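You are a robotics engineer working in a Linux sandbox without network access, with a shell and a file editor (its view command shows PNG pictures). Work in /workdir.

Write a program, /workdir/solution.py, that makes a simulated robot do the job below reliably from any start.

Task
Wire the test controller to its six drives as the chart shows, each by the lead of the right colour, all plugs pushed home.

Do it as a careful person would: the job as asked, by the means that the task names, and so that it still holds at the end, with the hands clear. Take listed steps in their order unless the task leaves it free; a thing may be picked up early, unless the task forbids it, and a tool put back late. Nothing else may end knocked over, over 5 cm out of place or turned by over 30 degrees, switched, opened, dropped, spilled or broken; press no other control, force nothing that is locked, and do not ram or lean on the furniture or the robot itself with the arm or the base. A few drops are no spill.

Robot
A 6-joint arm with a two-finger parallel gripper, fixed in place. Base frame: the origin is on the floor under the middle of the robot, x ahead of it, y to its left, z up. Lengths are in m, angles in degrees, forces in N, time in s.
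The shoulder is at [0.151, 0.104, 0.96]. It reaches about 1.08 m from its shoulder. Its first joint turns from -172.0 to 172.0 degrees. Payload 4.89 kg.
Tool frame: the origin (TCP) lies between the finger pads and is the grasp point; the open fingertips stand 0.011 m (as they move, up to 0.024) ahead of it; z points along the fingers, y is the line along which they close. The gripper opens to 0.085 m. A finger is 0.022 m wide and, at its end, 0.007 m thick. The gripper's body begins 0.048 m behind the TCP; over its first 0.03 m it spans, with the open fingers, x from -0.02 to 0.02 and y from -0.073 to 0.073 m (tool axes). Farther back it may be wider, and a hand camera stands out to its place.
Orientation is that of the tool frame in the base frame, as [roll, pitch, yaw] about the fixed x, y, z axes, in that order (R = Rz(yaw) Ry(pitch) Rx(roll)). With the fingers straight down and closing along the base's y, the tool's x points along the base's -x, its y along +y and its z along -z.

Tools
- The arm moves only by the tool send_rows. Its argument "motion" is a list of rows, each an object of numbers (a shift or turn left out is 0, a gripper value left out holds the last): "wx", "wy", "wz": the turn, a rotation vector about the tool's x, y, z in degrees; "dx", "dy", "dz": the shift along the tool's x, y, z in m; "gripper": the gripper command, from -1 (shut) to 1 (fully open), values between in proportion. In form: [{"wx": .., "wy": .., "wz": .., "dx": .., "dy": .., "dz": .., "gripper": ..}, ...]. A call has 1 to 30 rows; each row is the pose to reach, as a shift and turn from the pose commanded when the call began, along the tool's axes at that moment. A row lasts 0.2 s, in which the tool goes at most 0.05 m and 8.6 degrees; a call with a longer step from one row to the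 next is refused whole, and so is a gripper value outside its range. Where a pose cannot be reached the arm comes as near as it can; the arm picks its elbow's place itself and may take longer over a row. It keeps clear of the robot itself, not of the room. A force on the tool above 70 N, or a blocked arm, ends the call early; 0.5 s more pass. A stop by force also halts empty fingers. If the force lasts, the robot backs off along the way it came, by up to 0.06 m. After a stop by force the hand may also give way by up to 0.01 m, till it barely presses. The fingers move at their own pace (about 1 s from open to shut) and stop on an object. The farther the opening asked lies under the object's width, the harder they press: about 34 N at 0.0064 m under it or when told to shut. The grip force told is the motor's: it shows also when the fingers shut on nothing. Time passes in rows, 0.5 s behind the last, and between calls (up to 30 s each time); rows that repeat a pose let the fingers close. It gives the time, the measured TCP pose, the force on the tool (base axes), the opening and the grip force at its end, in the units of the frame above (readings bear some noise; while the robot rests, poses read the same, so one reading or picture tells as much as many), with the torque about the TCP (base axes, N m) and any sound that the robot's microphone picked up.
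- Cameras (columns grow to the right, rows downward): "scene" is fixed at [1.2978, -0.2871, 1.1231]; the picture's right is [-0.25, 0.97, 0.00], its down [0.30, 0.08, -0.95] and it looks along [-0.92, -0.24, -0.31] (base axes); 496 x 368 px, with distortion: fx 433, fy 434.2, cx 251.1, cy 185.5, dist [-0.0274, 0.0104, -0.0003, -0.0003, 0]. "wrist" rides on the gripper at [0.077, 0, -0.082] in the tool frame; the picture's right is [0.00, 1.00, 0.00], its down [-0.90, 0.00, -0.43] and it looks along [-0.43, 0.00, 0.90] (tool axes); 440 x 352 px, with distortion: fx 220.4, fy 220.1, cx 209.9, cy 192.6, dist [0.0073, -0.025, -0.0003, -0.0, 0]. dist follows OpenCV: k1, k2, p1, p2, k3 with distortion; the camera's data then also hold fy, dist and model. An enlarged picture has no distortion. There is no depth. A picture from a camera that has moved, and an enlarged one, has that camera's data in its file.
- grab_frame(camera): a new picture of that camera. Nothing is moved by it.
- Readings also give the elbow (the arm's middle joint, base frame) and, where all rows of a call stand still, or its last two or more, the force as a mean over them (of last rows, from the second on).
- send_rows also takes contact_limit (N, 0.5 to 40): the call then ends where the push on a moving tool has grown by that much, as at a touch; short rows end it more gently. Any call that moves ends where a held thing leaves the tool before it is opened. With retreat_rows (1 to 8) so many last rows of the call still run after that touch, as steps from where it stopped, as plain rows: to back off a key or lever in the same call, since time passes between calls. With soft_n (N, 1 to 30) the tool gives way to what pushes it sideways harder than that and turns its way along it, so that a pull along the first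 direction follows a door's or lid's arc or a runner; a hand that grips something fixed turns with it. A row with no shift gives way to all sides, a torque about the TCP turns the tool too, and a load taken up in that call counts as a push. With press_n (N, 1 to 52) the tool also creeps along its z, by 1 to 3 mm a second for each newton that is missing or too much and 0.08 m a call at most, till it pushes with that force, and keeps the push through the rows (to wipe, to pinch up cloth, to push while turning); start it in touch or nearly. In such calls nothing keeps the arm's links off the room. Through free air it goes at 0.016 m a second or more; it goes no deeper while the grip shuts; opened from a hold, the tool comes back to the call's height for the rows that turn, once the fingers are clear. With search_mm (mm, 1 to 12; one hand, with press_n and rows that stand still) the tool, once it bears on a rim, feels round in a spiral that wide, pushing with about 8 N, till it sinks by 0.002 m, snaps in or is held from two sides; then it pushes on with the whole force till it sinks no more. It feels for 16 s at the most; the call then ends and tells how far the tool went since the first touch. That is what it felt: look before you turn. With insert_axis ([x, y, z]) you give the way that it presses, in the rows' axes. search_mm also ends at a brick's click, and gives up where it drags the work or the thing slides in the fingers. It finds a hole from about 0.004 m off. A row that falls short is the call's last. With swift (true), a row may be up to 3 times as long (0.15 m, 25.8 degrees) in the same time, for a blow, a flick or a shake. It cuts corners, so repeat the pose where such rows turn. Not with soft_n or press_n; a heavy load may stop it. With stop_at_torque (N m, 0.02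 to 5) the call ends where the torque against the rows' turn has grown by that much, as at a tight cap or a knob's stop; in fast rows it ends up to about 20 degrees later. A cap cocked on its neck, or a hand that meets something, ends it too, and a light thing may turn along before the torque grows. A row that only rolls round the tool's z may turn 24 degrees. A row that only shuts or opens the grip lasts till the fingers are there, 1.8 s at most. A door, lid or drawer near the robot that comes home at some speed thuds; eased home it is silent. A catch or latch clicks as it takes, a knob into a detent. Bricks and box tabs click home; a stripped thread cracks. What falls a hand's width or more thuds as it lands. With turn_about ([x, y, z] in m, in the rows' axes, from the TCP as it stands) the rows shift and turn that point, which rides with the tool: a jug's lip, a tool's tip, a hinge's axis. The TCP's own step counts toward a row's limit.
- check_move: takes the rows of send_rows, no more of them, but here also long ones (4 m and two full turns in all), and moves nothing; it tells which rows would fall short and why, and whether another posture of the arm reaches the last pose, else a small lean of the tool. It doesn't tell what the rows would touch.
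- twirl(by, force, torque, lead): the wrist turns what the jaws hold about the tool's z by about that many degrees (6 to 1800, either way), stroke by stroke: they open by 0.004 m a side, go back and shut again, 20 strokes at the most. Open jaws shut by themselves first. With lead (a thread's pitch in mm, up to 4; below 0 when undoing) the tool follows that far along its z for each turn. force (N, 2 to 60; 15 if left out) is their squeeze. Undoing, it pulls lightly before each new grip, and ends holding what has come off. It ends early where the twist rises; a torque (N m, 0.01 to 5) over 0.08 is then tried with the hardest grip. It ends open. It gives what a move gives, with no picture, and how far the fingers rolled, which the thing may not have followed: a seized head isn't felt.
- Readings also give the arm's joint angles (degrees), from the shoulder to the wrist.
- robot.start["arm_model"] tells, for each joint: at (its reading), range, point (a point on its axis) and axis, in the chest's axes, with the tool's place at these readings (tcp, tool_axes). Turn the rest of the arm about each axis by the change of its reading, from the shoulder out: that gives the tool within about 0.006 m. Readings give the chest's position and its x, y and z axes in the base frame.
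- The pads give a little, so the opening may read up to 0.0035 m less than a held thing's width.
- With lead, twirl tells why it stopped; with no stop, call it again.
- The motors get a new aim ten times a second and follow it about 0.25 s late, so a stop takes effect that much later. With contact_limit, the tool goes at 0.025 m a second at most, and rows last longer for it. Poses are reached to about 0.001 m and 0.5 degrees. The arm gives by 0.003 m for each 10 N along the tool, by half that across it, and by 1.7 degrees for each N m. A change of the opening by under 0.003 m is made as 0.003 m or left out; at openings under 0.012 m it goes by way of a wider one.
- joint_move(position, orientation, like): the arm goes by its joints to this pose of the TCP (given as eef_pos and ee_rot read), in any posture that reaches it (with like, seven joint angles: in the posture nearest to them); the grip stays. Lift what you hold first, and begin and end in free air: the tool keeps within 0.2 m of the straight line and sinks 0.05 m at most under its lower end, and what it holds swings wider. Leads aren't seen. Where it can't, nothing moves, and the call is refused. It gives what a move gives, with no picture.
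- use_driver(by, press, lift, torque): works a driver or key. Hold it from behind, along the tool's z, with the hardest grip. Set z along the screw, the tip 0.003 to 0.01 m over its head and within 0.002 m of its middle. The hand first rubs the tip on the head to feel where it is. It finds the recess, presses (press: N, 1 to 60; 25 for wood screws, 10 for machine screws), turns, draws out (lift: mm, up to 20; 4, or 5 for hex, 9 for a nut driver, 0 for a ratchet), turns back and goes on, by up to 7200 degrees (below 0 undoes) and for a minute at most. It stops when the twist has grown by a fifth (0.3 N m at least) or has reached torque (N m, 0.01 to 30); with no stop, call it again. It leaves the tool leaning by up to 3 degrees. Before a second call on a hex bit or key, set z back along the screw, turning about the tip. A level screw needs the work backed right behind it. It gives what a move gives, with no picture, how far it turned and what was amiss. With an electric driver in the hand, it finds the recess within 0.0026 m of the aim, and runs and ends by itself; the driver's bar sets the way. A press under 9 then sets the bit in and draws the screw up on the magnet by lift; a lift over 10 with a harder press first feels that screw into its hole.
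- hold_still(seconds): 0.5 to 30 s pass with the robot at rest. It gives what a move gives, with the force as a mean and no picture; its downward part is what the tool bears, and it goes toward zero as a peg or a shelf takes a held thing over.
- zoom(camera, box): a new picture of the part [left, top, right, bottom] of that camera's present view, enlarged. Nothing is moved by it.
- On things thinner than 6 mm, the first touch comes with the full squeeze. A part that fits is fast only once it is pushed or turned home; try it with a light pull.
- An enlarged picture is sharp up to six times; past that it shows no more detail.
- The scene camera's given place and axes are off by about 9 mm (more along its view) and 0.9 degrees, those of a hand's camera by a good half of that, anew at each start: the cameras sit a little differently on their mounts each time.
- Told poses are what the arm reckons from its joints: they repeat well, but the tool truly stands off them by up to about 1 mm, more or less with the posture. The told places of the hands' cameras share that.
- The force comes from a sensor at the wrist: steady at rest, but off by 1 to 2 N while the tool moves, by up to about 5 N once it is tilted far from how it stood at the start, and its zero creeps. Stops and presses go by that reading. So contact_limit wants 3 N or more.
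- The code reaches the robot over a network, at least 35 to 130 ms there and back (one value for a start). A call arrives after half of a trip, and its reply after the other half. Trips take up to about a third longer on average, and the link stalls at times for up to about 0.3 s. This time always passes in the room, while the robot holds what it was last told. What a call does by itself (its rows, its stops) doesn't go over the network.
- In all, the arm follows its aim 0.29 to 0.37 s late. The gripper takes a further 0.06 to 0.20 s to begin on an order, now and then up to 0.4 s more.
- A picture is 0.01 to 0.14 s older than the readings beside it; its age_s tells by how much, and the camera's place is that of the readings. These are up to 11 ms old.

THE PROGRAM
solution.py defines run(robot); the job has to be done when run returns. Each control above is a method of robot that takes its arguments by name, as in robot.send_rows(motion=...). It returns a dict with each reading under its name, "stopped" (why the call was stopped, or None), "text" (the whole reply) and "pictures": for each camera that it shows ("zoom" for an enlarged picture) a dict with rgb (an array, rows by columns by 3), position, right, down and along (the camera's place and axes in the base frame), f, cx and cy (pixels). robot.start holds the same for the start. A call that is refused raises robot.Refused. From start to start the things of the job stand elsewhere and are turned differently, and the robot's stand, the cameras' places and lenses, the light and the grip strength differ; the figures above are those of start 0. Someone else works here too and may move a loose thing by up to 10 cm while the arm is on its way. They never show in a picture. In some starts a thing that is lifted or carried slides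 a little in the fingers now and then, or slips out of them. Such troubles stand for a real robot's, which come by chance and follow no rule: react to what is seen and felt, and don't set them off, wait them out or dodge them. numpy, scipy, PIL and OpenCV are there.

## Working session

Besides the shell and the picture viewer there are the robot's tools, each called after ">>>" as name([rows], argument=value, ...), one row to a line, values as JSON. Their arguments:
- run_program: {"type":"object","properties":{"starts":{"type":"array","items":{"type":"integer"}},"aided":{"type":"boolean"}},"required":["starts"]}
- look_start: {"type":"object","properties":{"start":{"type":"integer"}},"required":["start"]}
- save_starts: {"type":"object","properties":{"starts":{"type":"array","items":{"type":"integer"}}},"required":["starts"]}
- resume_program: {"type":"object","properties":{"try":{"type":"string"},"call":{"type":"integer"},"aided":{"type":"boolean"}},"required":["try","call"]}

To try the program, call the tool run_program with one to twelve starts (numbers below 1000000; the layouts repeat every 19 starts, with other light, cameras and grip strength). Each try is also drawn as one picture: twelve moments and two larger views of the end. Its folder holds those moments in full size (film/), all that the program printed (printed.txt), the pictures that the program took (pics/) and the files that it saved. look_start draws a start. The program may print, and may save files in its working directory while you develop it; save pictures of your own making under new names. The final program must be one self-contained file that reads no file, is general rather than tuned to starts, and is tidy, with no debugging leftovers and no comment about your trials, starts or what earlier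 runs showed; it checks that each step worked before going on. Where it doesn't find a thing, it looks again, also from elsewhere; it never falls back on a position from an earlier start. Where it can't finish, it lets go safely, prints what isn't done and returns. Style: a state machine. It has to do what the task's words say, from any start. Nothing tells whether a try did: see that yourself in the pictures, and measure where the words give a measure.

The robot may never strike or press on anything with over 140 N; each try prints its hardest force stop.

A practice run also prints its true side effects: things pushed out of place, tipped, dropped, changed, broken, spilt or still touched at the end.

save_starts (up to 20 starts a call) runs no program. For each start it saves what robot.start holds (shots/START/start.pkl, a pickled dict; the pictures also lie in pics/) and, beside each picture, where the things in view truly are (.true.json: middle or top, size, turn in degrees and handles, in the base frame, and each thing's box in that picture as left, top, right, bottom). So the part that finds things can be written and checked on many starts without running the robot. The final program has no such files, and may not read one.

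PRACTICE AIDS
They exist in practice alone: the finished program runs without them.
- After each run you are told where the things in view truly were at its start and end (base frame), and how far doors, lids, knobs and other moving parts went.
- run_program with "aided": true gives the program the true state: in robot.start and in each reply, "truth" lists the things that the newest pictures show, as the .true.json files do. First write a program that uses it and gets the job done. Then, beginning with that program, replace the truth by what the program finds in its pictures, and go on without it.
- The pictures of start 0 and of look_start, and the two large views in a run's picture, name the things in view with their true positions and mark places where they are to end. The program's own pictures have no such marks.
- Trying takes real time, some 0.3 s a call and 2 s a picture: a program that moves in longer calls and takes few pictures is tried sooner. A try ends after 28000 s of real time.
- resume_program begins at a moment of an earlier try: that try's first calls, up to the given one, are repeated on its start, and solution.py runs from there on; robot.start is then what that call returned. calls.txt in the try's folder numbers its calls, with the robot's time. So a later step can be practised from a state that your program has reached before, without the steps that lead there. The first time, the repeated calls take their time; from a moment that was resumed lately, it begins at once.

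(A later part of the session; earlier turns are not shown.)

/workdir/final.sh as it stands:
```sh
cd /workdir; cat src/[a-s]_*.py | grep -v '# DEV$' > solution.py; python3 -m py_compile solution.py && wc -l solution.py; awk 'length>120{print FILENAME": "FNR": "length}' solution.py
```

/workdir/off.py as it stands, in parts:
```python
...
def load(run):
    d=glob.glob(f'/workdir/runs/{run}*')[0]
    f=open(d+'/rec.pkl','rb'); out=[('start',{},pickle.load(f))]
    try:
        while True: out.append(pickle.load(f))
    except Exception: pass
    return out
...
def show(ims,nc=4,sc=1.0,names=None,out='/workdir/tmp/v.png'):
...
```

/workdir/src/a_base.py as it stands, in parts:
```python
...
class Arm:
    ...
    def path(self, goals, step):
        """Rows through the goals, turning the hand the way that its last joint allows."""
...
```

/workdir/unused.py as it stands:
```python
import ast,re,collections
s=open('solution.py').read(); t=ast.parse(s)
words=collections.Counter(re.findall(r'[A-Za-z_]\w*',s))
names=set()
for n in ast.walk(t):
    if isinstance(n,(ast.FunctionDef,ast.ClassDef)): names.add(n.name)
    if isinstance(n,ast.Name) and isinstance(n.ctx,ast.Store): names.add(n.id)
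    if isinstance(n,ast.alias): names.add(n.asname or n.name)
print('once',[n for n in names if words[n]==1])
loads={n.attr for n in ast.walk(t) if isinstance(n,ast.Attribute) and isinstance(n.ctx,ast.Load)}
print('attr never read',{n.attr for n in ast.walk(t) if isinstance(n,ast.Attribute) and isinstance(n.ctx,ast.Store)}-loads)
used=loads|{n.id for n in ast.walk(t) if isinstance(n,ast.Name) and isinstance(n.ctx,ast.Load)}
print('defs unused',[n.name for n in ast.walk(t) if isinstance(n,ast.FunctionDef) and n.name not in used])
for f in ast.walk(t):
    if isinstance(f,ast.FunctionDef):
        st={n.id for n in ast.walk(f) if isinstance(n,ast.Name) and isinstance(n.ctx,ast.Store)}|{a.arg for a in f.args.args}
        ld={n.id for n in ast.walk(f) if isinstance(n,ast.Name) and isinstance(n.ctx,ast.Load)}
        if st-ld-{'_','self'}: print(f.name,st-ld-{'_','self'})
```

```bash
cd /workdir && bash final.sh && python3 unused.py; grep -n "DEV\|traceback\|pickle\|open(\|truth\|print(" solution.py; grep -n "#" solution.py | grep -v "^[0-9]*:# ---" | cut -c1-150; python3 -m pyflakes solution.py 2>&1 | head; cp solution.py bak/final_v25.py; sed -n '/^# -* .*plan/,/^# -* job/p' solution.py | head -5; cat src/b_text.py src/e_plan.py
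```

```text
1983 solution.py
once []
attr never read set()
defs unused ['__init__', '__init__', '__init__', '__init__']
1316:                print(f"{state.__name__}: {trouble}")
1971:            print(f"finish: {trouble}")
1973:            print("Not done: the controller, its drives or the chart couldn't be made out.")
1976:                print(f"Not done: the {socket.colour} lead isn't plugged into {socket.name}.")
1978:                print(f"Not sure: the {socket.colour} plug in {socket.name} wasn't seen to be home.")
21:# The equipment, in metres.
22:USUAL_BENCH_HEIGHT = 0.74   # only aims the first looks; the height is then measured
30:# The robot.
31:MAST_ANGLE = -107.5         # of the first joint; beyond it the arm meets the robot's own mast
33:FINGER_TIP = 0.0235         # how far the nearly shut fingertips stand ahead of the TCP
562:# Hue range and least saturation of each lead, once the bench's own colour is divided out.
602:# A plug's corners from the cord to the tip: distance along its axis from the barrel's middle, radius.
615:    centre: np.ndarray      # the middle of the barrel
616:    axis: np.ndarray        # toward the tip
879:    colour: str = ""            # of the lead that belongs in it
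881:    stands_out: float = 0.0     # how far its plug was last seen to stand out
1032:    entry: float            # where along the plug the fingers come down
1033:    hold: float             # where along the plug they shut
1034:    back_out: float         # how far to draw the plug back from under a cord before lifting it
1142:SET_ASIDE_OUT = 0.205       # this far from the row, a plug is clear of the cords that hang between sockets
1281:CARRY_HEIGHT = 0.095        # of a held plug over the bench
1282:STANDOFF = 0.017            # of its tip from the socket while it is lined up
1284:HANG_HEIGHT = 0.35          # a lead that is held by one plug hangs down this far,
1285:HANG_BACK = 0.09            # and its other plug hangs this far behind the held one
1320:    # Helpers
1472:    # States that find out what is to be done
1545:    # States that watch the bench and choose
1697:    # States that take and move a lead
1861:    # States that plug in
1923:    # States that let go
python3.13: No module named pyflakes


# ------------------------------------------------------------- the chart and the drives' names

CHART_HUES = {"red": 0, "orange": 25, "yellow": 50, "green": 130, "purple": 275}


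def word_shape(light):
    """Light lettering on a dark ground, cut out and scaled so that like words have a high dot product."""
    ground, peak = np.percentile(light, [30, 98])
    ink = np.clip((light - ground) / max(peak - ground, 1), 0, 1)
    middle = np.s_[len(ink) // 3:-len(ink) // 3, len(ink.T) // 4:-len(ink.T) // 4]
    for threshold in (0.5, 0.7, 0.9):
        labels, _ = ndimage.label(ink > threshold)
        rim = np.r_[labels[0], labels[-1], labels[:, 0], labels[:, -1]]
        letters = (labels > 0) & ~np.isin(labels, rim) & (np.bincount(labels.ravel())[labels] > 10)
        if letters[middle].sum() > 0.85 * np.count_nonzero(labels[middle]):
            break
    if not letters.any():
        return np.zeros(16 * 80)
    left, top, width, height = cv2.boundingRect(np.uint8(letters))
    word = cv2.resize(np.float32(ink[top:top + height, left:left + width]), (80, 16), interpolation=cv2.INTER_AREA)
    word = cv2.GaussianBlur(word, (0, 0), 1.2)
    return unit((word - word.mean()).ravel() + 1e-9)


def find_drives(view, row, side):
    """The sockets on one side of the controller, each with the name that is printed under it."""
    guesses, _ = socket_peaks(view, row.point(side * 0.3, 0, PORT_HEIGHT), row, 0.145, 0.006)
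    places = [place for place in (find_socket(view, guess, row, 0.003) for guess in guesses) if place is not None]
    drives = []
    for place in sorted(places, key=lambda place: -place @ row.left):
        place = view.on_plane(view.project(place), row.point(0, 0, PORT_HEIGHT), UP)
        name, _ = view.sample(patch(place - 0.0212 * UP, -row.left, -UP, 0.029, 0.0085, 0.0003))
        drives.append((place, word_shape(grey(name))))
    return drives


def chart_labels(rgb):
    """The corners of the chart's six dark labels, from the top down, or None."""
    brightest = cv2.GaussianBlur(rgb.max(axis=2), (0, 0), 0.7).astype(np.float32)
    paper = cv2.dilate(cv2.medianBlur(np.uint8(brightest), 7), disc(20))
    for share in (0.5, 0.42, 0.58, 0.35, 0.66, 0.75):
        dark = ndimage.binary_fill_holes(brightest < share * paper)
        solid = cv2.morphologyEx(np.uint8(dark), cv2.MORPH_OPEN, np.ones((9, 9), np.uint8))
        boxes = []
        for contour in cv2.findContours(solid, cv2.RETR_LIST, cv2.CHAIN_APPROX_NONE)[0]:
            points = contour[:, 0].astype(np.float32)
            corners = points[[(points @ way).argmax() for way in ((-1, -1), (1, -1), (1, 1), (-1, 1))]]
            width, height = np.linalg.norm(corners[1] - corners[0]), np.linalg.norm(corners[3] - corners[0])
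            if height > 8 and 2.2 < width / height < 6 and cv2.contourArea(corners) > 0.85 * cv2.contourArea(contour):
                boxes.append(corners)
        for box in boxes:
            width = np.linalg.norm(box[1] - box[0])
            column = sorted((other for other in boxes if np.all(np.abs(other - box)[:, 0] < 0.5 * width)),
                            key=lambda other: other[0, 1])
            steps = np.diff([other[:, 1].mean() for other in column])
            if len(column) == 6 and steps.max() < 1.5 * steps.min():
                return column
    return None


def read_chart(view):
    """For ports A to F: the colour of the chart's line and the name at its end; None if it can't be read."""
    rgb = np.ascontiguousarray(view.rgb[::-1, ::-1])
    labels = chart_labels(rgb)
    if labels is None:
        return None
    names, misfits = [], []
    for corners in labels:
        flatten = cv2.getPerspectiveTransform(corners, np.float32([(160, 0), (320, 0), (320, 48), (160, 48)]))
        line = cv2.warpPerspective(rgb, flatten, (320, 48), borderMode=cv2.BORDER_REPLICATE)
        names.append(word_shape(grey(line[2:-2, 162:-2])))
        paper = np.percentile(line[:, 60:150].reshape(-1, 3), 85, axis=0)
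        tints = np.float32(np.median(line[12:36, 90:150], axis=1) / paper)
        hues, saturations, _ = cv2.cvtColor(tints[None], cv2.COLOR_RGB2HSV)[0].T
        vivid = np.argsort(saturations)[-4]
        misfits.append([abs(wrap(hues[vivid] - CHART_HUES[colour])) / 25 + 10 * max(0.3 - saturations[vivid], 0)
                        if colour in CHART_HUES else 4 * saturations[vivid] for colour in COLOURS])
    lines, colours = linear_sum_assignment(misfits)
    if np.array(misfits)[lines, colours].max() > 1.3:
        return None
    return [COLOURS[index] for index in colours], names


def match_names(chart_names, drive_names):
    """For each of the chart's names, the drive that bears it; None if they don't match clearly."""
    likeness = np.array(chart_names) @ np.array(drive_names).T
    lines, drives = linear_sum_assignment(-likeness)
    clear = (likeness.argmax(axis=1) == drives) & (likeness[lines, drives] > 0.5)
    return drives if clear.sum() >= len(lines) - 1 else None


# ---------------------------------------------------------------------- the order of the work

SET_ASIDE_OUT = 0.205       # this far from the row, a plug is clear of the cords that hang between sockets


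def under_drape(plug, ends, row):
    """Whether a cord between the sockets `ends` comes to lie over a plug, or to shut it in."""
    low, high = sorted(row.local(end.place)[0] for end in ends)
    left, out, _ = row.local([plug.along(PLUG_SHOULDER), plug.along(PLUG_REAR)]).T
    inset = np.minimum(high - left, left - low)
    return bool(np.any((inset > -0.03) & (out < np.clip(0.09 + 0.75 * inset, 0.09, 0.16))))


def order_costs(free_plugs, leads, crossings, row):
    """For each lead, the least trouble in wiring all of them if it goes first.

    It is trouble if an earlier lead covers a later one's plugs, or is pulled from under a later one.
    """
    covered = {(colour, other): np.array([under_drape(plug, leads[other], row) for plug in plugs], bool)
               for colour, plugs in free_plugs.items() for other in free_plugs}
    costs = {}
    for order in permutations(free_plugs):
        cost = 0.0
        for index, colour in enumerate(order):
            hidden = np.any([covered[colour, other] for other in order[:index]], axis=0)
            cost += 1.0 if np.all(hidden) else 0.25 * np.any(hidden)
            cost += 0.6 * any((colour, other) in crossings for other in order[index + 1:])
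        costs[order[0]] = min(cost, costs.get(order[0], np.inf))
    return costs


def crowding(bench_map, room, edges, centres, axes):
    """A cost for plugs that lie at `centres`: of being near other things or near the rim of the bench."""
    body = centres[:, None] + np.array([-0.04, -0.02, 0.0, 0.02, 0.035])[:, None] * axes[:, None]
    return (np.maximum(0.05 - bench_map.at(body, room).min(axis=1), 0) / 0.025) ** 2 / 2 \
        + (np.maximum(0.085 - bench_map.at(centres, edges), 0) / 0.015) ** 2 / 2


def spots_on_bench(arm, row):
    """Places for a plug in front of the row, without those where the arm would come near its mast."""
    spots = [row.point(left, out, PLUG_RADIUS)
             for out in np.arange(0.07, 0.231, 0.01) for left in np.arange(-0.42, 0.421, 0.01)]
    postures = [arm.solve(spot, hand_axes(row.heading)) for spot in spots]
    return np.array([spot for spot, joints in zip(spots, postures)
                     if joints is None or np.degrees(joints[0]) > MAST_ANGLE + 5])


def plan_landings(arm, ends, spots, bench_map, room, edges, row):
    """For each socket of a lead that may be filled first: a cost, the socket, and where the other plug is to lie."""
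    left, out, _ = row.local(spots).T
    for first, second in permutations(ends):
        away = (spots - first.seated_plug(row).centre) * [1, 1, 0]
        span = np.linalg.norm(away, axis=1)
        costs = (crowding(bench_map, room, edges, spots, unit(away)) + 8 * np.abs(0.33 - span) + 100 * (span > 0.34)
                 + 100 * (away @ (second.place - first.place) <= 0) + 15 * np.maximum(0.19 - out, 0)
                 + 15 * np.maximum(np.abs(left) - 0.28, 0))
        for index in np.argsort(costs)[:40:4]:
            joints = arm.solve(spots[index] + 0.02 * UP, hand_axes(heading_of(away[index])))
            awkward = 1.5 if joints is None else max(abs(np.degrees(joints[5])) - 140, 0) / 30
            yield costs[index] + awkward, first, spots[index]


def nearness_to_mates(places, origin, mates, row):
    """A cost for bringing a plug from `origin` to `places`: of coming near its lead's other plug, or past it."""
    return sum(50 * np.clip(0.045 - (places - mate.centre) @ row.left * np.sign((origin - mate.centre) @ row.left),
                            0, 0.06) for mate in mates)


def plan_resting_place(plug, wanted_out, anchor, mates, avoided, spots, bench_map, room, edges, row):
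    """Where to lay a plug down about `wanted_out` from the row, within its cord's reach: the cost and the place."""
    left, out, _ = row.local(spots).T
    costs = (crowding(bench_map, room, edges, spots, np.tile(row.inward, (len(spots), 1)))
             + 60 * np.abs(wanted_out - out) + 15 * np.abs(left - row.local(plug.along(-0.04))[0])
             + nearness_to_mates(spots, plug.centre, mates, row)
             + sum(3 * (np.linalg.norm(spots - place, axis=1) < 0.035) for place in avoided))
    if anchor is not None:
        costs += 100 * np.maximum(np.linalg.norm(spots - anchor, axis=1) - 0.3, 0)
    return costs.min(), spots[costs.argmin()]


def cord_traces(bench_map, colour, plug, anchor, loose, row):
    """Ways to follow a lead's cord toward a plug that is hard to take: its points, and how much lead is left at each.

    First it is followed from the plug, if that is seen; then from its seated end, or else from its outermost bend.
    """
    if plug is not None:
        points = bench_map.trace_cord(colour, plug.along(PLUG_REAR), heading_of(-plug.axis), 0.2)
        yield points[::-1], (np.arange(len(points)) * TRACE_STEP - PLUG_REAR)[::-1]
    if anchor is not None:
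        starts = [(bench_map.slide_along_sight(anchor, PLUG_RADIUS), 180, CORD_LENGTH)]
    else:
        cells = bench_map.grid[bench_map.lead_mask(colour, loose)]
        bends = cells[np.argsort(row.local(cells)[:, 1])[-1:]]
        starts = [(bend, side, CORD_LENGTH / 2) for bend in bends for side in (90, -90)]
    for start, side, length in starts:
        points = bench_map.trace_cord(colour, start, row.heading + side, length)
        yield points, length - np.arange(len(points)) * TRACE_STEP - PLUG_REAR


def plan_cord_grasp(arm, colour, points, tails, bench_map, edges, row, seated, failed_places):
    """Where and how to pinch a cord near its plug: an index into `points` and the hand's axes, or None."""
    options = []
    for index in range(2, len(points) - 2):
        point, ahead = points[index], unit(points[index + 2] - points[index - 2])
        if tails[index] < 0.045 or row.local(point)[1] < 0.03 or bench_map.at([point], edges)[0] < 0.012:
            continue
        under_hand = patch(point, ahead, np.cross(UP, ahead), 0.016, 0.022, 0.002)
        under_fingers = under_hand[np.abs(np.arange(-11, 12)) > 3].reshape(-1, 3)
        clutter = np.mean(bench_map.at(under_fingers, bench_map.maps[colour]))
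        clutter += 4 * sum(np.mean(bench_map.at(under_hand.reshape(-1, 3), bench_map.maps[other]))
                           for other in COLOURS if other != colour)
        bend = np.linalg.norm(points[index + 2] + points[index - 2] - 2 * point) / TRACE_STEP
        hanging = any(np.linalg.norm(point - plug.along(PLUG_REAR)) < 0.08 for plug in seated)
        tried = sum(np.linalg.norm((point - place)[:2]) < 0.02 for place in failed_places)
        options.append((8 * clutter + bend + 10 * abs(tails[index] - 0.065) + hanging + tried, index, ahead))
    best, least = None, np.inf
    for cost, index, ahead in sorted(options, key=lambda option: option[0]):
        point = bench_map.slide_along_sight(points[index], CORD_RADIUS)
        for sign in (1, -1) if cost < least else ():
            axes, lean_cost = grasp_axes(arm, Plug("", point, sign * ahead), row, seated)
            if cost + 3 * lean_cost < least:
                best, least = (index, axes), cost + 3 * lean_cost
    return best


def plan_drag(hold, tail, end, anchor, mates, spots, bench_map, room, edges, row):
    """Where to draw a cord that is held at `hold`, so that its plug trails from `end` to a free place."""
    back = end - spots
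    distance = np.linalg.norm(back, axis=1)
    places = spots + back * np.minimum(tail / distance, 1)[:, None]
    costs = (crowding(bench_map, room, edges, places, unit(back)) + nearness_to_mates(places, end, mates, row)
             + 25 * np.abs(SET_ASIDE_OUT - row.local(places)[:, 1]) + 5 * np.linalg.norm(spots - hold, axis=1)
             + 200 * np.maximum(0.05 - (distance - tail), 0))
    if anchor is not None:
        slack = max(CORD_LENGTH - tail - 0.01, np.linalg.norm(hold - anchor))
        costs += 1000 * np.maximum(np.linalg.norm(spots - anchor, axis=1) - slack, 0)
    return spots[costs.argmin()]
```

>>> run_program(starts=[1235,1238,1240,1241,1243,1244,1246,1247,1248,1250,1252,1253])

```text
start 1235: the program ran to its end; ended at 683 s after 346 calls; force stops 0; side effects: none; picture: runs/029_start1235/film.png
truly, at the start (base frame, m): red lead middle [0.61, -0.352, 0.743]; red plug middle [0.647, -0.459, 0.748], turned -174.0 degrees; red plug middle [0.595, -0.465, 0.748], turned -174.0 degrees; green lead middle [0.356, -0.459, 0.743]; green plug middle [0.329, -0.569, 0.748], turned 153.0 degrees; green plug middle [0.283, -0.546, 0.748], turned 153.0 degrees; yellow lead middle [0.577, -0.46, 0.743]; yellow plug middle [0.623, -0.566, 0.748], turned 166.0 degrees; yellow plug middle [0.572, -0.553, 0.748], turned 166.0 degrees; orange lead middle [0.225, -0.405, 0.743]; orange plug middle [0.204, -0.516, 0.748], turned 156.0 degrees; orange plug middle [0.157, -0.495, 0.748], turned 156.0 degrees; purple lead middle [0.75, -0.373, 0.743]; purple plug middle [0.8, -0.474, 0.748], turned -167.0 degrees; purple plug middle [0.75, -0.486, 0.748], turned -167.0 degrees; white lead middle [0.452, -0.411, 0.743]
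truly, at the end (base frame, m): red lead middle [0.722, -0.521, 0.757]; red plug middle [0.85, -0.605, 0.776], turned -180.0 degrees; red plug middle [0.593, -0.605, 0.776], turned 180.0 degrees; green lead middle [0.633, -0.523, 0.76]; green plug middle [0.503, -0.605, 0.776], turned 180.0 degrees; yellow lead middle [0.54, -0.531, 0.758]; yellow plug middle [0.413, -0.605, 0.776], turned 180.0 degrees; orange lead middle [0.415, -0.526, 0.759]; orange plug middle [0.547, -0.605, 0.776], turned -180.0 degrees; orange plug middle [0.28, -0.605, 0.776], turned 180.0 degrees; purple lead middle [0.327, -0.524, 0.759]; purple plug middle [0.457, -0.605, 0.776], turned -180.0 degrees; purple plug middle [0.195, -0.605, 0.776], turned 180.0 degrees; white lead middle [0.238, -0.521, 0.759]; white plug middle [0.368, -0.605, 0.777], turned -180.0 degrees; white plug middle [0.11, -0.605, 0.776], turned 180.0 degrees

start 1238: the program ran to its end; ended at 689 s after 325 calls; force stops 0; side effects: none; picture: runs/029_start1238/film.png
truly, at the start (base frame, m): red lead middle [0.625, -0.354, 0.744]; red plug middle [0.615, -0.467, 0.748], turned 165.0 degrees; red plug middle [0.576, -0.455, 0.748], turned 168.0 degrees; green lead middle [0.193, -0.455, 0.743]; green plug middle [0.266, -0.538, 0.748], turned -153.0 degrees; green plug middle [0.223, -0.567, 0.748], turned -155.0 degrees; yellow lead middle [0.445, -0.43, 0.743]; yellow plug middle [0.51, -0.526, 0.748], turned -156.0 degrees; yellow plug middle [0.461, -0.54, 0.748], turned -159.0 degrees; orange lead middle [0.108, -0.462, 0.748]; orange plug middle [0.146, -0.567, 0.748], turned 25.0 degrees; orange plug middle [0.101, -0.565, 0.748], turned -11.0 degrees; purple lead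 middle [0.7, -0.352, 0.744]; purple plug middle [0.76, -0.448, 0.748], turned -160.0 degrees; purple plug middle [0.71, -0.466, 0.748], turned -163.0 degrees; white lead middle [0.358, -0.401, 0.743]
truly, at the end (base frame, m): red lead middle [0.672, -0.521, 0.762]; red plug middle [0.8, -0.605, 0.776], turned 0.0 degrees; green lead middle [0.583, -0.524, 0.758]; green plug middle [0.715, -0.605, 0.776], turned -180.0 degrees; yellow lead middle [0.497, -0.526, 0.758]; yellow plug middle [0.63, -0.605, 0.776], turned -180.0 degrees; yellow plug middle [0.362, -0.605, 0.776], turned -180.0 degrees; orange lead middle [0.364, -0.524, 0.765]; orange plug middle [0.23, -0.605, 0.775], turned 0.0 degrees; purple lead middle [0.276, -0.524, 0.76]; purple plug middle [0.145, -0.605, 0.776], turned 180.0 degrees; white lead middle [0.187, -0.521, 0.758]; white plug middle [0.317, -0.605, 0.776], turned -180.0 degrees; white plug middle [0.06, -0.605, 0.776], turned 180.0 degrees; wiring chart middle [0.52, -0.881, 0.873], turned 169.0 degrees

start 1240: the program ran to its end; ended at 677 s after 330 calls; force stops 0; side effects: none; picture: runs/029_start1240/film.png
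truly, at the start (base frame, m): red lead middle [0.356, 0.669, 0.743]; red plug middle [0.469, 0.676, 0.748], turned -100.0 degrees; red plug middle [0.461, 0.625, 0.748], turned -100.0 degrees; green lead middle [0.309, 0.245, 0.743]; green plug middle [0.401, 0.312, 0.748], turned -67.0 degrees; green plug middle [0.421, 0.264, 0.748], turned -67.0 degrees; yellow lead middle [0.335, 0.542, 0.743]; yellow plug middle [0.447, 0.556, 0.748], turned -96.0 degrees; yellow plug middle [0.441, 0.504, 0.748], turned -96.0 degrees; orange lead middle [0.352, 0.155, 0.743]; orange plug middle [0.461, 0.188, 0.748], turned -87.0 degrees; orange plug middle [0.464, 0.136, 0.748], turned -87.0 degrees; purple lead middle [0.348, 0.824, 0.743]; purple plug middle [0.459, 0.849, 0.748], turned -91.0 degrees; purple plug middle [0.458, 0.797, 0.748], turned -91.0 degrees; white lead middle [0.329, 0.412, 0.743]
truly, at the end (base frame, m): red lead middle [0.421, 0.721, 0.758]; red plug middle [0.505, 0.85, 0.776], turned -90.0 degrees; red plug middle [0.505, 0.593, 0.776], turned -90.0 degrees; green lead middle [0.422, 0.633, 0.761]; green plug middle [0.505, 0.765, 0.776], turned -90.0 degrees; yellow lead middle [0.426, 0.546, 0.759]; yellow plug middle [0.505, 0.68, 0.776], turned -90.0 degrees; orange lead middle [0.425, 0.413, 0.761]; orange plug middle [0.505, 0.28, 0.776], turned -90.0 degrees; purple lead middle [0.424, 0.326, 0.758]; purple plug middle [0.505, 0.195, 0.776], turned -90.0 degrees; white lead middle [0.421, 0.237, 0.758]; white plug middle [0.505, 0.367, 0.777], turned -89.0 degrees; white plug middle [0.505, 0.11, 0.776], turned -90.0 degrees

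start 1241: the program ran to its end; ended at 673 s after 329 calls; force stops 0; side effects: none; picture: runs/029_start1241/film.png
truly, at the start (base frame, m): red lead middle [0.469, -0.317, 0.743]; red plug middle [0.525, -0.417, 0.748], turned -164.0 degrees; red plug middle [0.475, -0.431, 0.748], turned -164.0 degrees; green lead middle [0.142, -0.349, 0.743]; green plug middle [0.178, -0.457, 0.748], turned -175.0 degrees; green plug middle [0.126, -0.462, 0.748], turned -175.0 degrees; yellow lead middle [0.351, -0.391, 0.743]; yellow plug middle [0.385, -0.5, 0.748], turned -176.0 degrees; yellow plug middle [0.333, -0.503, 0.748], turned -176.0 degrees; orange lead middle [0.01, -0.309, 0.743]; orange plug middle [0.057, -0.412, 0.748], turned -169.0 degrees; orange plug middle [0.006, -0.422, 0.748], turned -169.0 degrees; purple lead middle [0.662, -0.395, 0.743]; purple plug middle [0.652, -0.508, 0.748], turned 161.0 degrees; purple plug middle [0.603, -0.491, 0.748], turned 161.0 degrees; white lead middle [0.224, -0.399, 0.743]
truly, at the end (base frame, m): red lead middle [0.572, -0.471, 0.757]; red plug middle [0.7, -0.555, 0.776], turned -180.0 degrees; red plug middle [0.443, -0.555, 0.776], turned 180.0 degrees; green lead middle [0.483, -0.473, 0.759]; green plug middle [0.615, -0.555, 0.776], turned -180.0 degrees; green plug middle [0.353, -0.555, 0.776], turned 180.0 degrees; yellow lead middle [0.396, -0.476, 0.758]; yellow plug middle [0.53, -0.555, 0.776], turned -180.0 degrees; yellow plug middle [0.263, -0.555, 0.776], turned 180.0 degrees; orange lead middle [0.265, -0.475, 0.761]; orange plug middle [0.397, -0.555, 0.776], turned -180.0 degrees; orange plug middle [0.13, -0.555, 0.776], turned 180.0 degrees; purple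 lead middle [0.176, -0.473, 0.762]; purple plug middle [0.307, -0.555, 0.776], turned -180.0 degrees; purple plug middle [0.045, -0.555, 0.776], turned 180.0 degrees; white lead middle [0.087, -0.473, 0.756]

start 1243: the program ran to its end; ended at 754 s after 389 calls; force stops 0; side effects: none; picture: runs/029_start1243/film.png
truly, at the start (base frame, m): red lead middle [0.738, -0.402, 0.743]; red plug middle [0.717, -0.514, 0.748], turned 156.0 degrees; red plug middle [0.669, -0.493, 0.748], turned 156.0 degrees; green lead middle [0.343, -0.326, 0.743]; green plug middle [0.405, -0.423, 0.748], turned -158.0 degrees; green plug middle [0.357, -0.436, 0.748], turned -160.0 degrees; yellow lead middle [0.601, -0.355, 0.743]; yellow plug middle [0.619, -0.467, 0.748], turned 176.0 degrees; yellow plug middle [0.567, -0.463, 0.748], turned 176.0 degrees; orange lead middle [0.263, -0.364, 0.743]; orange plug middle [0.259, -0.478, 0.748], turned 167.0 degrees; orange plug middle [0.21, -0.463, 0.748], turned 163.0 degrees; purple lead middle [0.854, -0.396, 0.743]; purple plug middle [0.915, -0.491, 0.748], turned -161.0 degrees; purple plug middle [0.866, -0.509, 0.748], turned -161.0 degrees; white lead middle [0.471, -0.382, 0.743]
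truly, at the end (base frame, m): red lead middle [0.773, -0.47, 0.759]; red plug middle [0.9, -0.555, 0.776], turned -180.0 degrees; green lead middle [0.683, -0.473, 0.758]; green plug middle [0.815, -0.555, 0.776], turned -180.0 degrees; green plug middle [0.553, -0.555, 0.776], turned 180.0 degrees; yellow lead middle [0.597, -0.477, 0.756]; yellow plug middle [0.463, -0.555, 0.776], turned 180.0 degrees; orange lead middle [0.464, -0.476, 0.758]; orange plug middle [0.33, -0.555, 0.776], turned 180.0 degrees; purple lead middle [0.377, -0.474, 0.758]; purple plug middle [0.507, -0.555, 0.776], turned -179.0 degrees; purple plug middle [0.245, -0.555, 0.776], turned 180.0 degrees; white lead middle [0.289, -0.471, 0.76]; white plug middle [0.417, -0.555, 0.776], turned -180.0 degrees; white plug middle [0.16, -0.555, 0.777], turned 180.0 degrees

start 1244: the program ran to its end; ended at 700 s after 345 calls; force stops 0; side effects: none; picture: runs/029_start1244/film.png
truly, at the start (base frame, m): red lead middle [0.64, -0.343, 0.745]; red plug middle [0.655, -0.456, 0.748], turned 175.0 degrees; red plug middle [0.602, -0.45, 0.748], turned 174.0 degrees; green lead middle [0.247, -0.351, 0.743]; green plug middle [0.261, -0.462, 0.748], turned 176.0 degrees; green plug middle [0.21, -0.459, 0.748], turned 170.0 degrees; yellow lead middle [0.573, -0.391, 0.743]; yellow plug middle [0.536, -0.494, 0.748], turned 144.0 degrees; yellow plug middle [0.489, -0.472, 0.748], turned 146.0 degrees; orange lead middle [0.161, -0.41, 0.743]; orange plug middle [0.126, -0.517, 0.748], turned 148.0 degrees; orange plug middle [0.081, -0.49, 0.748], turned 148.0 degrees; purple lead middle [0.744, -0.295, 0.743]; purple plug middle [0.747, -0.409, 0.748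], turned 169.0 degrees; purple plug middle [0.697, -0.398, 0.748], turned 169.0 degrees; white lead middle [0.39, -0.413, 0.743]
truly, at the end (base frame, m): red lead middle [0.671, -0.471, 0.758]; red plug middle [0.8, -0.555, 0.776], turned -180.0 degrees; red plug middle [0.543, -0.555, 0.776], turned 180.0 degrees; green lead middle [0.582, -0.472, 0.763]; green plug middle [0.715, -0.555, 0.776], turned -180.0 degrees; green plug middle [0.453, -0.555, 0.776], turned 180.0 degrees; yellow lead middle [0.497, -0.476, 0.757]; yellow plug middle [0.63, -0.555, 0.776], turned -180.0 degrees; yellow plug middle [0.363, -0.555, 0.776], turned 179.0 degrees; orange lead middle [0.364, -0.476, 0.758]; orange plug middle [0.497, -0.555, 0.776], turned -180.0 degrees; orange plug middle [0.23, -0.555, 0.776], turned 180.0 degrees; purple lead middle [0.276, -0.473, 0.761]; purple plug middle [0.408, -0.555, 0.776], turned 180.0 degrees; purple plug middle [0.145, -0.555, 0.776], turned 180.0 degrees; white lead middle [0.187, -0.472, 0.758]

start 1246: the program ran to its end; ended at 772 s after 392 calls; force stops 0; side effects: none; picture: runs/029_start1246/film.png
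truly, at the start (base frame, m): red lead middle [0.496, -0.462, 0.743]; red plug middle [0.544, -0.566, 0.748], turned -164.0 degrees; red plug middle [0.503, -0.572, 0.748], turned -163.0 degrees; green lead middle [0.14, -0.398, 0.745]; green plug middle [0.137, -0.519, 0.748], turned 167.0 degrees; green plug middle [0.092, -0.491, 0.748], turned 172.0 degrees; yellow lead middle [0.415, -0.417, 0.743]; yellow plug middle [0.43, -0.529, 0.748], turned 174.0 degrees; yellow plug middle [0.379, -0.524, 0.748], turned 174.0 degrees; orange lead middle [0.071, -0.394, 0.744]; orange plug middle [0.041, -0.493, 0.748], turned 146.0 degrees; orange plug middle [-0.009, -0.485, 0.748], turned 149.0 degrees; purple lead middle [0.605, -0.44, 0.743]; purple plug middle [0.684, -0.518, 0.748], turned -146.0 degrees; purple plug middle [0.643, -0.548, 0.748], turned -151.0 degrees; white lead middle [0.248, -0.393, 0.743]
truly, at the end (base frame, m): red lead middle [0.571, -0.521, 0.758]; red plug middle [0.7, -0.605, 0.776], turned -180.0 degrees; red plug middle [0.443, -0.605, 0.776], turned 180.0 degrees; green lead middle [0.484, -0.522, 0.76]; green plug middle [0.615, -0.605, 0.776], turned -180.0 degrees; green plug middle [0.352, -0.605, 0.776], turned -180.0 degrees; yellow lead middle [0.396, -0.526, 0.759]; yellow plug middle [0.53, -0.605, 0.776], turned 180.0 degrees; yellow plug middle [0.263, -0.605, 0.776], turned 180.0 degrees; orange lead middle [0.265, -0.525, 0.759]; orange plug middle [0.397, -0.605, 0.776], turned -179.0 degrees; orange plug middle [0.131, -0.604, 0.777], turned 178.0 degrees; purple lead middle [0.176, -0.525, 0.756]; purple plug middle [0.307, -0.605, 0.776], turned -180.0 degrees; purple plug middle [0.045, -0.605, 0.776], turned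 180.0 degrees; white lead middle [0.088, -0.52, 0.761]

start 1247: the program ran to its end; ended at 649 s after 324 calls; force stops 0; side effects: none; picture: runs/029_start1247/film.png
truly, at the start (base frame, m): red lead middle [0.555, -0.37, 0.743]; red plug middle [0.612, -0.468, 0.748], turned -163.0 degrees; red plug middle [0.562, -0.484, 0.748], turned -163.0 degrees; green lead middle [0.202, -0.357, 0.745]; green plug middle [0.278, -0.441, 0.748], turned -150.0 degrees; green plug middle [0.234, -0.466, 0.748], turned -152.0 degrees; yellow lead middle [0.476, -0.365, 0.743]; yellow plug middle [0.496, -0.477, 0.748], turned 177.0 degrees; yellow plug middle [0.444, -0.474, 0.748], turned 177.0 degrees; orange lead middle [0.146, -0.386, 0.745]; orange plug middle [0.112, -0.496, 0.748], turned 149.0 degrees; orange plug middle [0.069, -0.468, 0.748], turned 149.0 degrees; purple lead middle [0.751, -0.38, 0.743]; purple plug middle [0.799, -0.483, 0.748], turned -168.0 degrees; purple plug middle [0.748, -0.493, 0.748], turned -168.0 degrees; white lead middle [0.332, -0.348, 0.743]
truly, at the end (base frame, m): red lead middle [0.671, -0.471, 0.757]; red plug middle [0.8, -0.555, 0.776], turned -180.0 degrees; red plug middle [0.543, -0.555, 0.776], turned 180.0 degrees; green lead middle [0.582, -0.473, 0.759]; green plug middle [0.715, -0.555, 0.776], turned -180.0 degrees; green plug middle [0.453, -0.555, 0.776], turned 180.0 degrees; yellow lead middle [0.496, -0.476, 0.759]; yellow plug middle [0.63, -0.555, 0.776], turned -180.0 degrees; orange lead middle [0.364, -0.475, 0.761]; orange plug middle [0.498, -0.555, 0.776], turned 180.0 degrees; orange plug middle [0.23, -0.555, 0.776], turned 180.0 degrees; purple lead middle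 [0.276, -0.474, 0.758]; purple plug middle [0.145, -0.555, 0.776], turned 180.0 degrees; white lead middle [0.187, -0.472, 0.757]; white plug middle [0.06, -0.555, 0.776], turned 180.0 degrees

start 1248: the program ran to its end; ended at 653 s after 308 calls; force stops 0; side effects: none; picture: runs/029_start1248/film.png
truly, at the start (base frame, m): red lead middle [0.683, -0.401, 0.746]; red plug middle [0.707, -0.51, 0.748], turned 179.0 degrees; red plug middle [0.655, -0.512, 0.748], turned -180.0 degrees; green lead middle [0.399, -0.333, 0.743]; green plug middle [0.431, -0.447, 0.748], turned -176.0 degrees; green plug middle [0.358, -0.439, 0.748], turned 173.0 degrees; yellow lead middle [0.498, -0.429, 0.743]; yellow plug middle [0.556, -0.527, 0.748], turned -163.0 degrees; yellow plug middle [0.506, -0.542, 0.748], turned -163.0 degrees; orange lead middle [0.115, -0.414, 0.743]; orange plug middle [0.166, -0.516, 0.748], turned -167.0 degrees; orange plug middle [0.115, -0.528, 0.748], turned -167.0 degrees; purple lead middle [0.731, -0.318, 0.742]; purple plug middle [0.773, -0.424, 0.748], turned -171.0 degrees; purple plug middle [0.733, -0.427, 0.749], turned -161.0 degrees; white lead middle [0.374, -0.443, 0.743]
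truly, at the end (base frame, m): red lead middle [0.723, -0.521, 0.759]; red plug middle [0.85, -0.605, 0.776], turned -180.0 degrees; red plug middle [0.593, -0.605, 0.776], turned 180.0 degrees; green lead middle [0.635, -0.522, 0.764]; green plug middle [0.765, -0.605, 0.776], turned 180.0 degrees; green plug middle [0.503, -0.605, 0.776], turned 180.0 degrees; yellow lead middle [0.546, -0.526, 0.758]; yellow plug middle [0.68, -0.605, 0.776], turned -180.0 degrees; yellow plug middle [0.413, -0.605, 0.776], turned 180.0 degrees; orange lead middle [0.413, -0.525, 0.762]; orange plug middle [0.548, -0.605, 0.776], turned 180.0 degrees; orange plug middle [0.28, -0.605, 0.776], turned 180.0 degrees; purple lead middle [0.329, -0.523, 0.765]; purple plug middle [0.195, -0.605, 0.776], turned 0.0 degrees; purple plug middle [0.457, -0.605, 0.776], turned 0.0 degrees; white lead middle [0.238, -0.522, 0.757]

start 1250: the program ran to its end; ended at 703 s after 347 calls; force stops 0; side effects: none; picture: runs/029_start1250/film.png
truly, at the start (base frame, m): red lead middle [0.56, -0.317, 0.743]; red plug middle [0.59, -0.427, 0.748], turned -178.0 degrees; red plug middle [0.538, -0.428, 0.748], turned -178.0 degrees; green lead middle [0.288, -0.391, 0.743]; green plug middle [0.325, -0.499, 0.748], turned -174.0 degrees; green plug middle [0.274, -0.504, 0.748], turned -174.0 degrees; yellow lead middle [0.571, -0.43, 0.748]; yellow plug middle [0.631, -0.526, 0.748], turned 168.0 degrees; yellow plug middle [0.58, -0.516, 0.748], turned 168.0 degrees; orange lead middle [0.149, -0.398, 0.743]; orange plug middle [0.202, -0.498, 0.748], turned -165.0 degrees; orange plug middle [0.152, -0.511, 0.748], turned -165.0 degrees; purple lead middle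 [0.774, -0.351, 0.743]; purple plug middle [0.809, -0.458, 0.748], turned -175.0 degrees; purple plug middle [0.757, -0.463, 0.748], turned -175.0 degrees; white lead middle [0.4, -0.4, 0.743]
truly, at the end (base frame, m): red lead middle [0.722, -0.471, 0.758]; red plug middle [0.85, -0.555, 0.776], turned -179.0 degrees; red plug middle [0.593, -0.555, 0.776], turned 180.0 degrees; green lead middle [0.632, -0.472, 0.764]; green plug middle [0.765, -0.555, 0.776], turned -180.0 degrees; green plug middle [0.502, -0.555, 0.776], turned -180.0 degrees; yellow lead middle [0.55, -0.487, 0.765]; yellow plug middle [0.413, -0.555, 0.776], turned 0.0 degrees; orange lead middle [0.415, -0.474, 0.767]; orange plug middle [0.547, -0.555, 0.776], turned -180.0 degrees; orange plug middle [0.28, -0.555, 0.776], turned 180.0 degrees; purple lead middle [0.326, -0.473, 0.76]; purple plug middle [0.457, -0.555, 0.776], turned -180.0 degrees; purple plug middle [0.195, -0.555, 0.776], turned 180.0 degrees; white lead middle [0.238, -0.471, 0.758]; white plug middle [0.367, -0.555, 0.777], turned -179.0 degrees

start 1252: the program ran to its end; ended at 737 s after 373 calls; force stops 0; side effects: none; picture: runs/029_start1252/film.png
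truly, at the start (base frame, m): red lead middle [0.516, -0.34, 0.743]; red plug middle [0.576, -0.437, 0.748], turned -161.0 degrees; red plug middle [0.527, -0.453, 0.748], turned -161.0 degrees; green lead middle [0.174, -0.38, 0.746]; green plug middle [0.238, -0.476, 0.748], turned -158.0 degrees; green plug middle [0.194, -0.489, 0.748], turned -157.0 degrees; yellow lead middle [0.369, -0.362, 0.743]; yellow plug middle [0.435, -0.457, 0.748], turned -156.0 degrees; yellow plug middle [0.39, -0.471, 0.748], turned -157.0 degrees; orange lead middle [0.091, -0.354, 0.746]; orange plug middle [0.063, -0.461, 0.748], turned 152.0 degrees; orange plug middle [0.014, -0.44, 0.748], turned 153.0 degrees; purple lead middle [0.604, -0.369, 0.743]; purple plug middle [0.675, -0.458, 0.748], turned -155.0 degrees; purple plug middle [0.627, -0.48, 0.748], turned -155.0 degrees; white lead middle [0.327, -0.404, 0.749]
truly, at the end (base frame, m): red lead middle [0.622, -0.471, 0.757]; red plug middle [0.75, -0.555, 0.776], turned -180.0 degrees; green lead middle [0.532, -0.473, 0.759]; green plug middle [0.665, -0.555, 0.776], turned -180.0 degrees; yellow lead middle [0.446, -0.476, 0.758]; yellow plug middle [0.58, -0.555, 0.776], turned -180.0 degrees; yellow plug middle [0.313, -0.555, 0.776], turned 180.0 degrees; orange lead middle [0.313, -0.476, 0.759]; orange plug middle [0.18, -0.555, 0.776], turned 180.0 degrees; purple lead middle [0.227, -0.474, 0.759]; purple plug middle [0.357, -0.555, 0.776], turned -180.0 degrees; purple plug middle [0.095, -0.555, 0.776], turned 180.0 degrees; white lead middle [0.139, -0.471, 0.762]; white plug middle [0.01, -0.555, 0.776], turned -1.0 degrees; white plug middle [0.268, -0.555, 0.776], turned 0.0 degrees
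inspect: what was taken for a plug hasn't its outline

start 1253: the program ran to its end; ended at 748 s after 355 calls; force stops 0; side effects: none; picture: runs/029_start1253/film.png
truly, at the start (base frame, m): red lead middle [0.653, -0.48, 0.743]; red plug middle [0.625, -0.59, 0.748], turned 152.0 degrees; red plug middle [0.579, -0.566, 0.748], turned 152.0 degrees; green lead middle [0.16, -0.458, 0.744]; green plug middle [0.25, -0.53, 0.748], turned -137.0 degrees; green plug middle [0.203, -0.561, 0.748], turned -144.0 degrees; yellow lead middle [0.484, -0.445, 0.743]; yellow plug middle [0.517, -0.553, 0.748], turned -177.0 degrees; yellow plug middle [0.465, -0.557, 0.748], turned -177.0 degrees; orange lead middle [0.168, -0.486, 0.745]; orange plug middle [0.142, -0.596, 0.748], turned 153.0 degrees; orange plug middle [0.098, -0.574, 0.748], turned 151.0 degrees; purple lead middle [0.79, -0.504, 0.743]; purple plug middle [0.759, -0.613, 0.748], turned 151.0 degrees; purple plug middle [0.714, -0.588, 0.748], turned 151.0 degrees; white lead middle [0.295, -0.486, 0.743]
truly, at the end (base frame, m): red lead middle [0.671, -0.571, 0.757]; red plug middle [0.8, -0.655, 0.776], turned -180.0 degrees; red plug middle [0.543, -0.655, 0.776], turned 180.0 degrees; green lead middle [0.582, -0.572, 0.761]; green plug middle [0.715, -0.655, 0.776], turned 180.0 degrees; green plug middle [0.453, -0.655, 0.776], turned -180.0 degrees; yellow lead middle [0.496, -0.576, 0.759]; yellow plug middle [0.63, -0.655, 0.776], turned -180.0 degrees; yellow plug middle [0.363, -0.655, 0.776], turned 180.0 degrees; orange lead middle [0.361, -0.577, 0.76]; orange plug middle [0.497, -0.655, 0.776], turned 180.0 degrees; orange plug middle [0.23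, -0.655, 0.776], turned 179.0 degrees; purple lead middle [0.277, -0.574, 0.757]; purple plug middle [0.407, -0.655, 0.776], turned -180.0 degrees; purple plug middle [0.145, -0.655, 0.776], turned 179.0 degrees; white lead middle [0.188, -0.572, 0.756]
line_up: the plug sits badly in the fingers
```

```bash
cd /workdir && head -5 runs/029_start1235/calls.txt | cut -c1-200; ls runs/029_start1235/pics | tail -4; ls runs/029_start1235/film; grep -il "thud\|slip" runs/029_*/calls.txt runs/029_*/printed.txt; for r in runs/029_*; do echo $r $(cat $r/printed.txt | tr '\n' ';'); done; cat > endf.py <<'EOF'
"""last close looks at the seated plugs, from the saved pictures of final runs"""
from ov import *
rows=[];names=[]
for d in sorted(glob.glob(f'runs/{sys.argv[1]}_*')):
    fs=sorted(glob.glob(d+'/pics/*zoom*.png'),key=lambda f:int(os.path.basename(f).split('_')[0]))
    high=[f for f in fs if json.load(open(f[:-4]+'.json'))['position'][2]>1.2][-2:]
    rows.append(np.hstack([cv2.imread(f)[::-1,::-1,::-1][:190] for f in high])); names.append(os.path.basename(d))
show(rows,2,0.85,names)
EOF
python3 endf.py 029
```

```text
1 3.7 s send_rows
2 3.7 s grab_frame
3 7.3 s send_rows
4 7.4 s grab_frame
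5 9.8 s send_rows
386_zoom.json
386_zoom.png
388_zoom.json
388_zoom.png
00_0s.png
01_27s.png
02_57s.png
03_96s.png
04_120s.png
05_159s.png
06_225s.png
07_281s.png
08_349s.png
09_446s.png
10_566s.png
11_683s.png
runs/029_start1235
runs/029_start1238
runs/029_start1240
runs/029_start1241
runs/029_start1243
runs/029_start1244
runs/029_start1246
runs/029_start1247
runs/029_start1248
runs/029_start1250
runs/029_start1252 inspect: what was taken for a plug hasn't its outline;
runs/029_start1253 line_up: the plug sits badly in the fingers;
```

View /workdir/tmp/v.png

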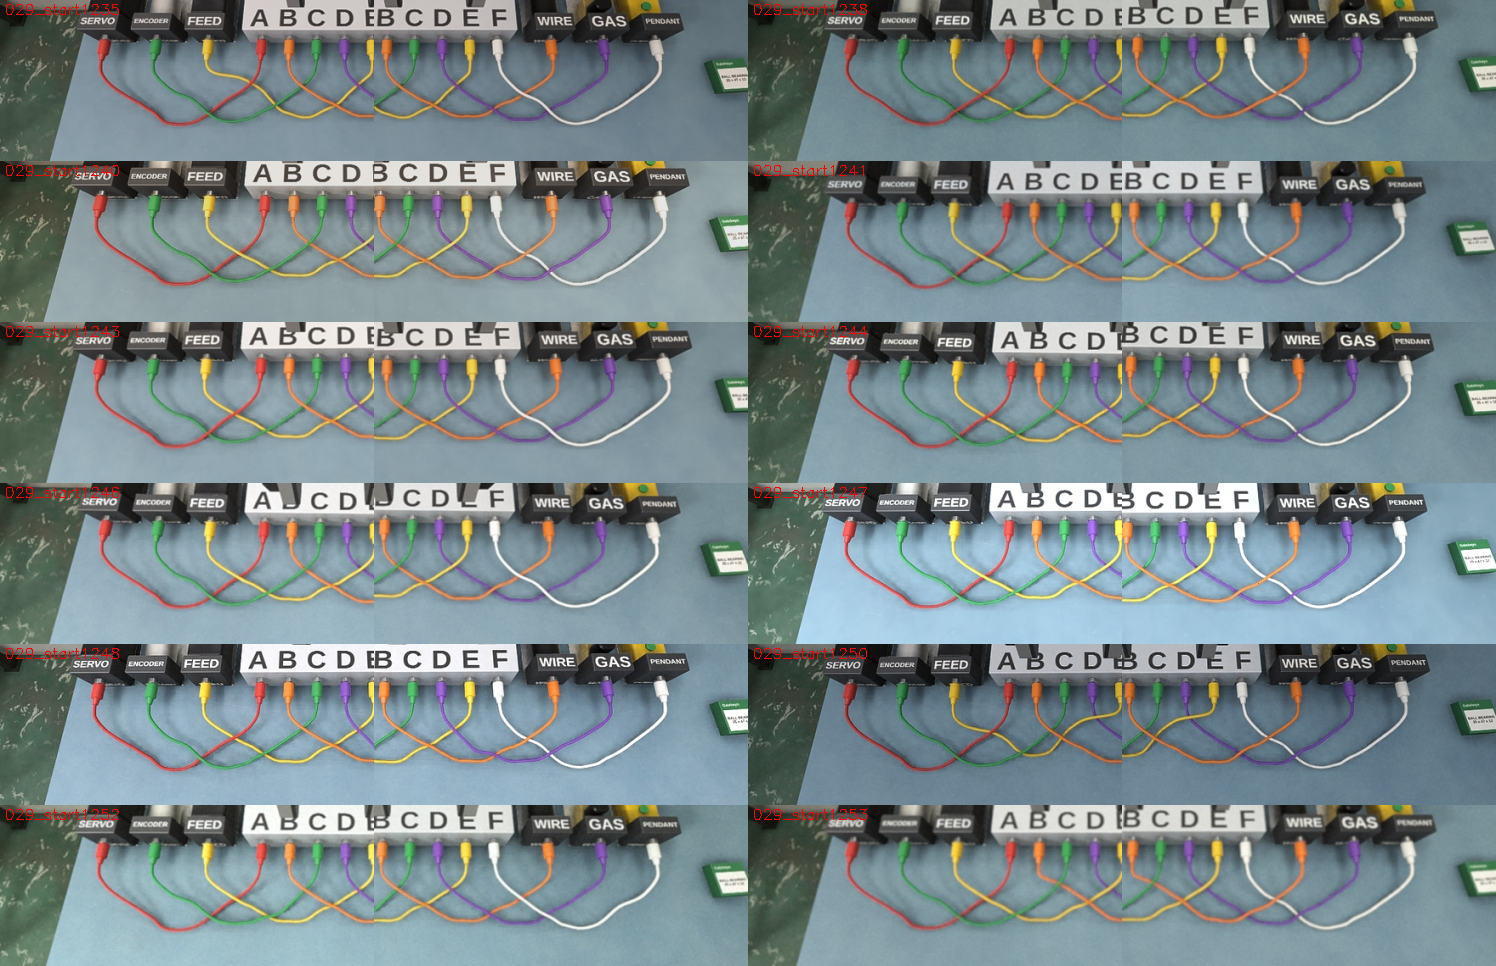

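View /workdir/runs/029_start1246/film.png

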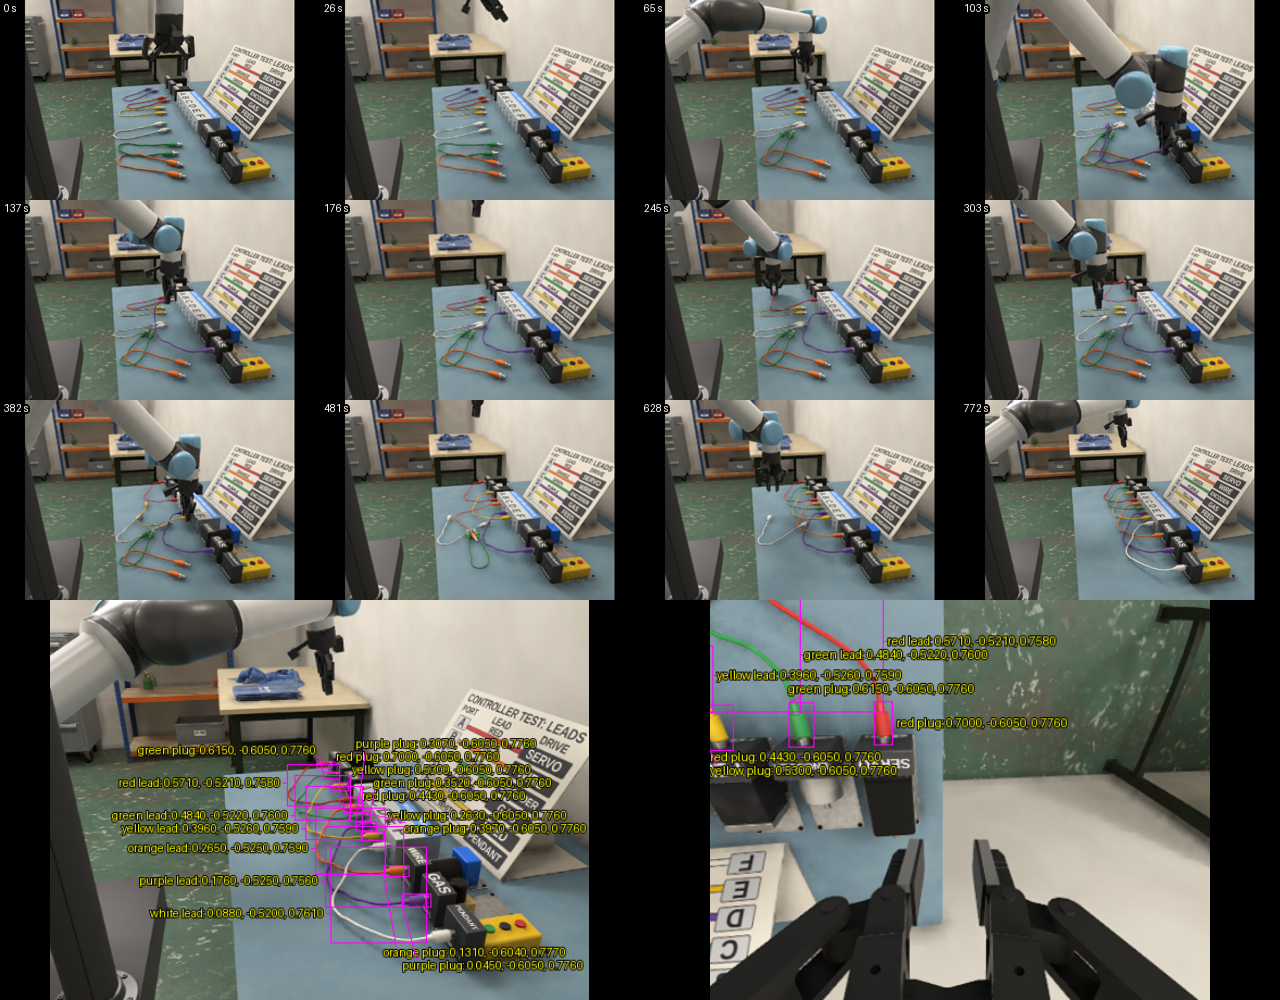

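```bash
cd /workdir && cmp solution.py runs/029_start1235/solution.py && cmp solution.py bak/final_v25.py && echo identical && tail -5 solution.py
```

```text
identical


def run(robot):
    job = Job(robot)
    job.run(job.find_controller)
```

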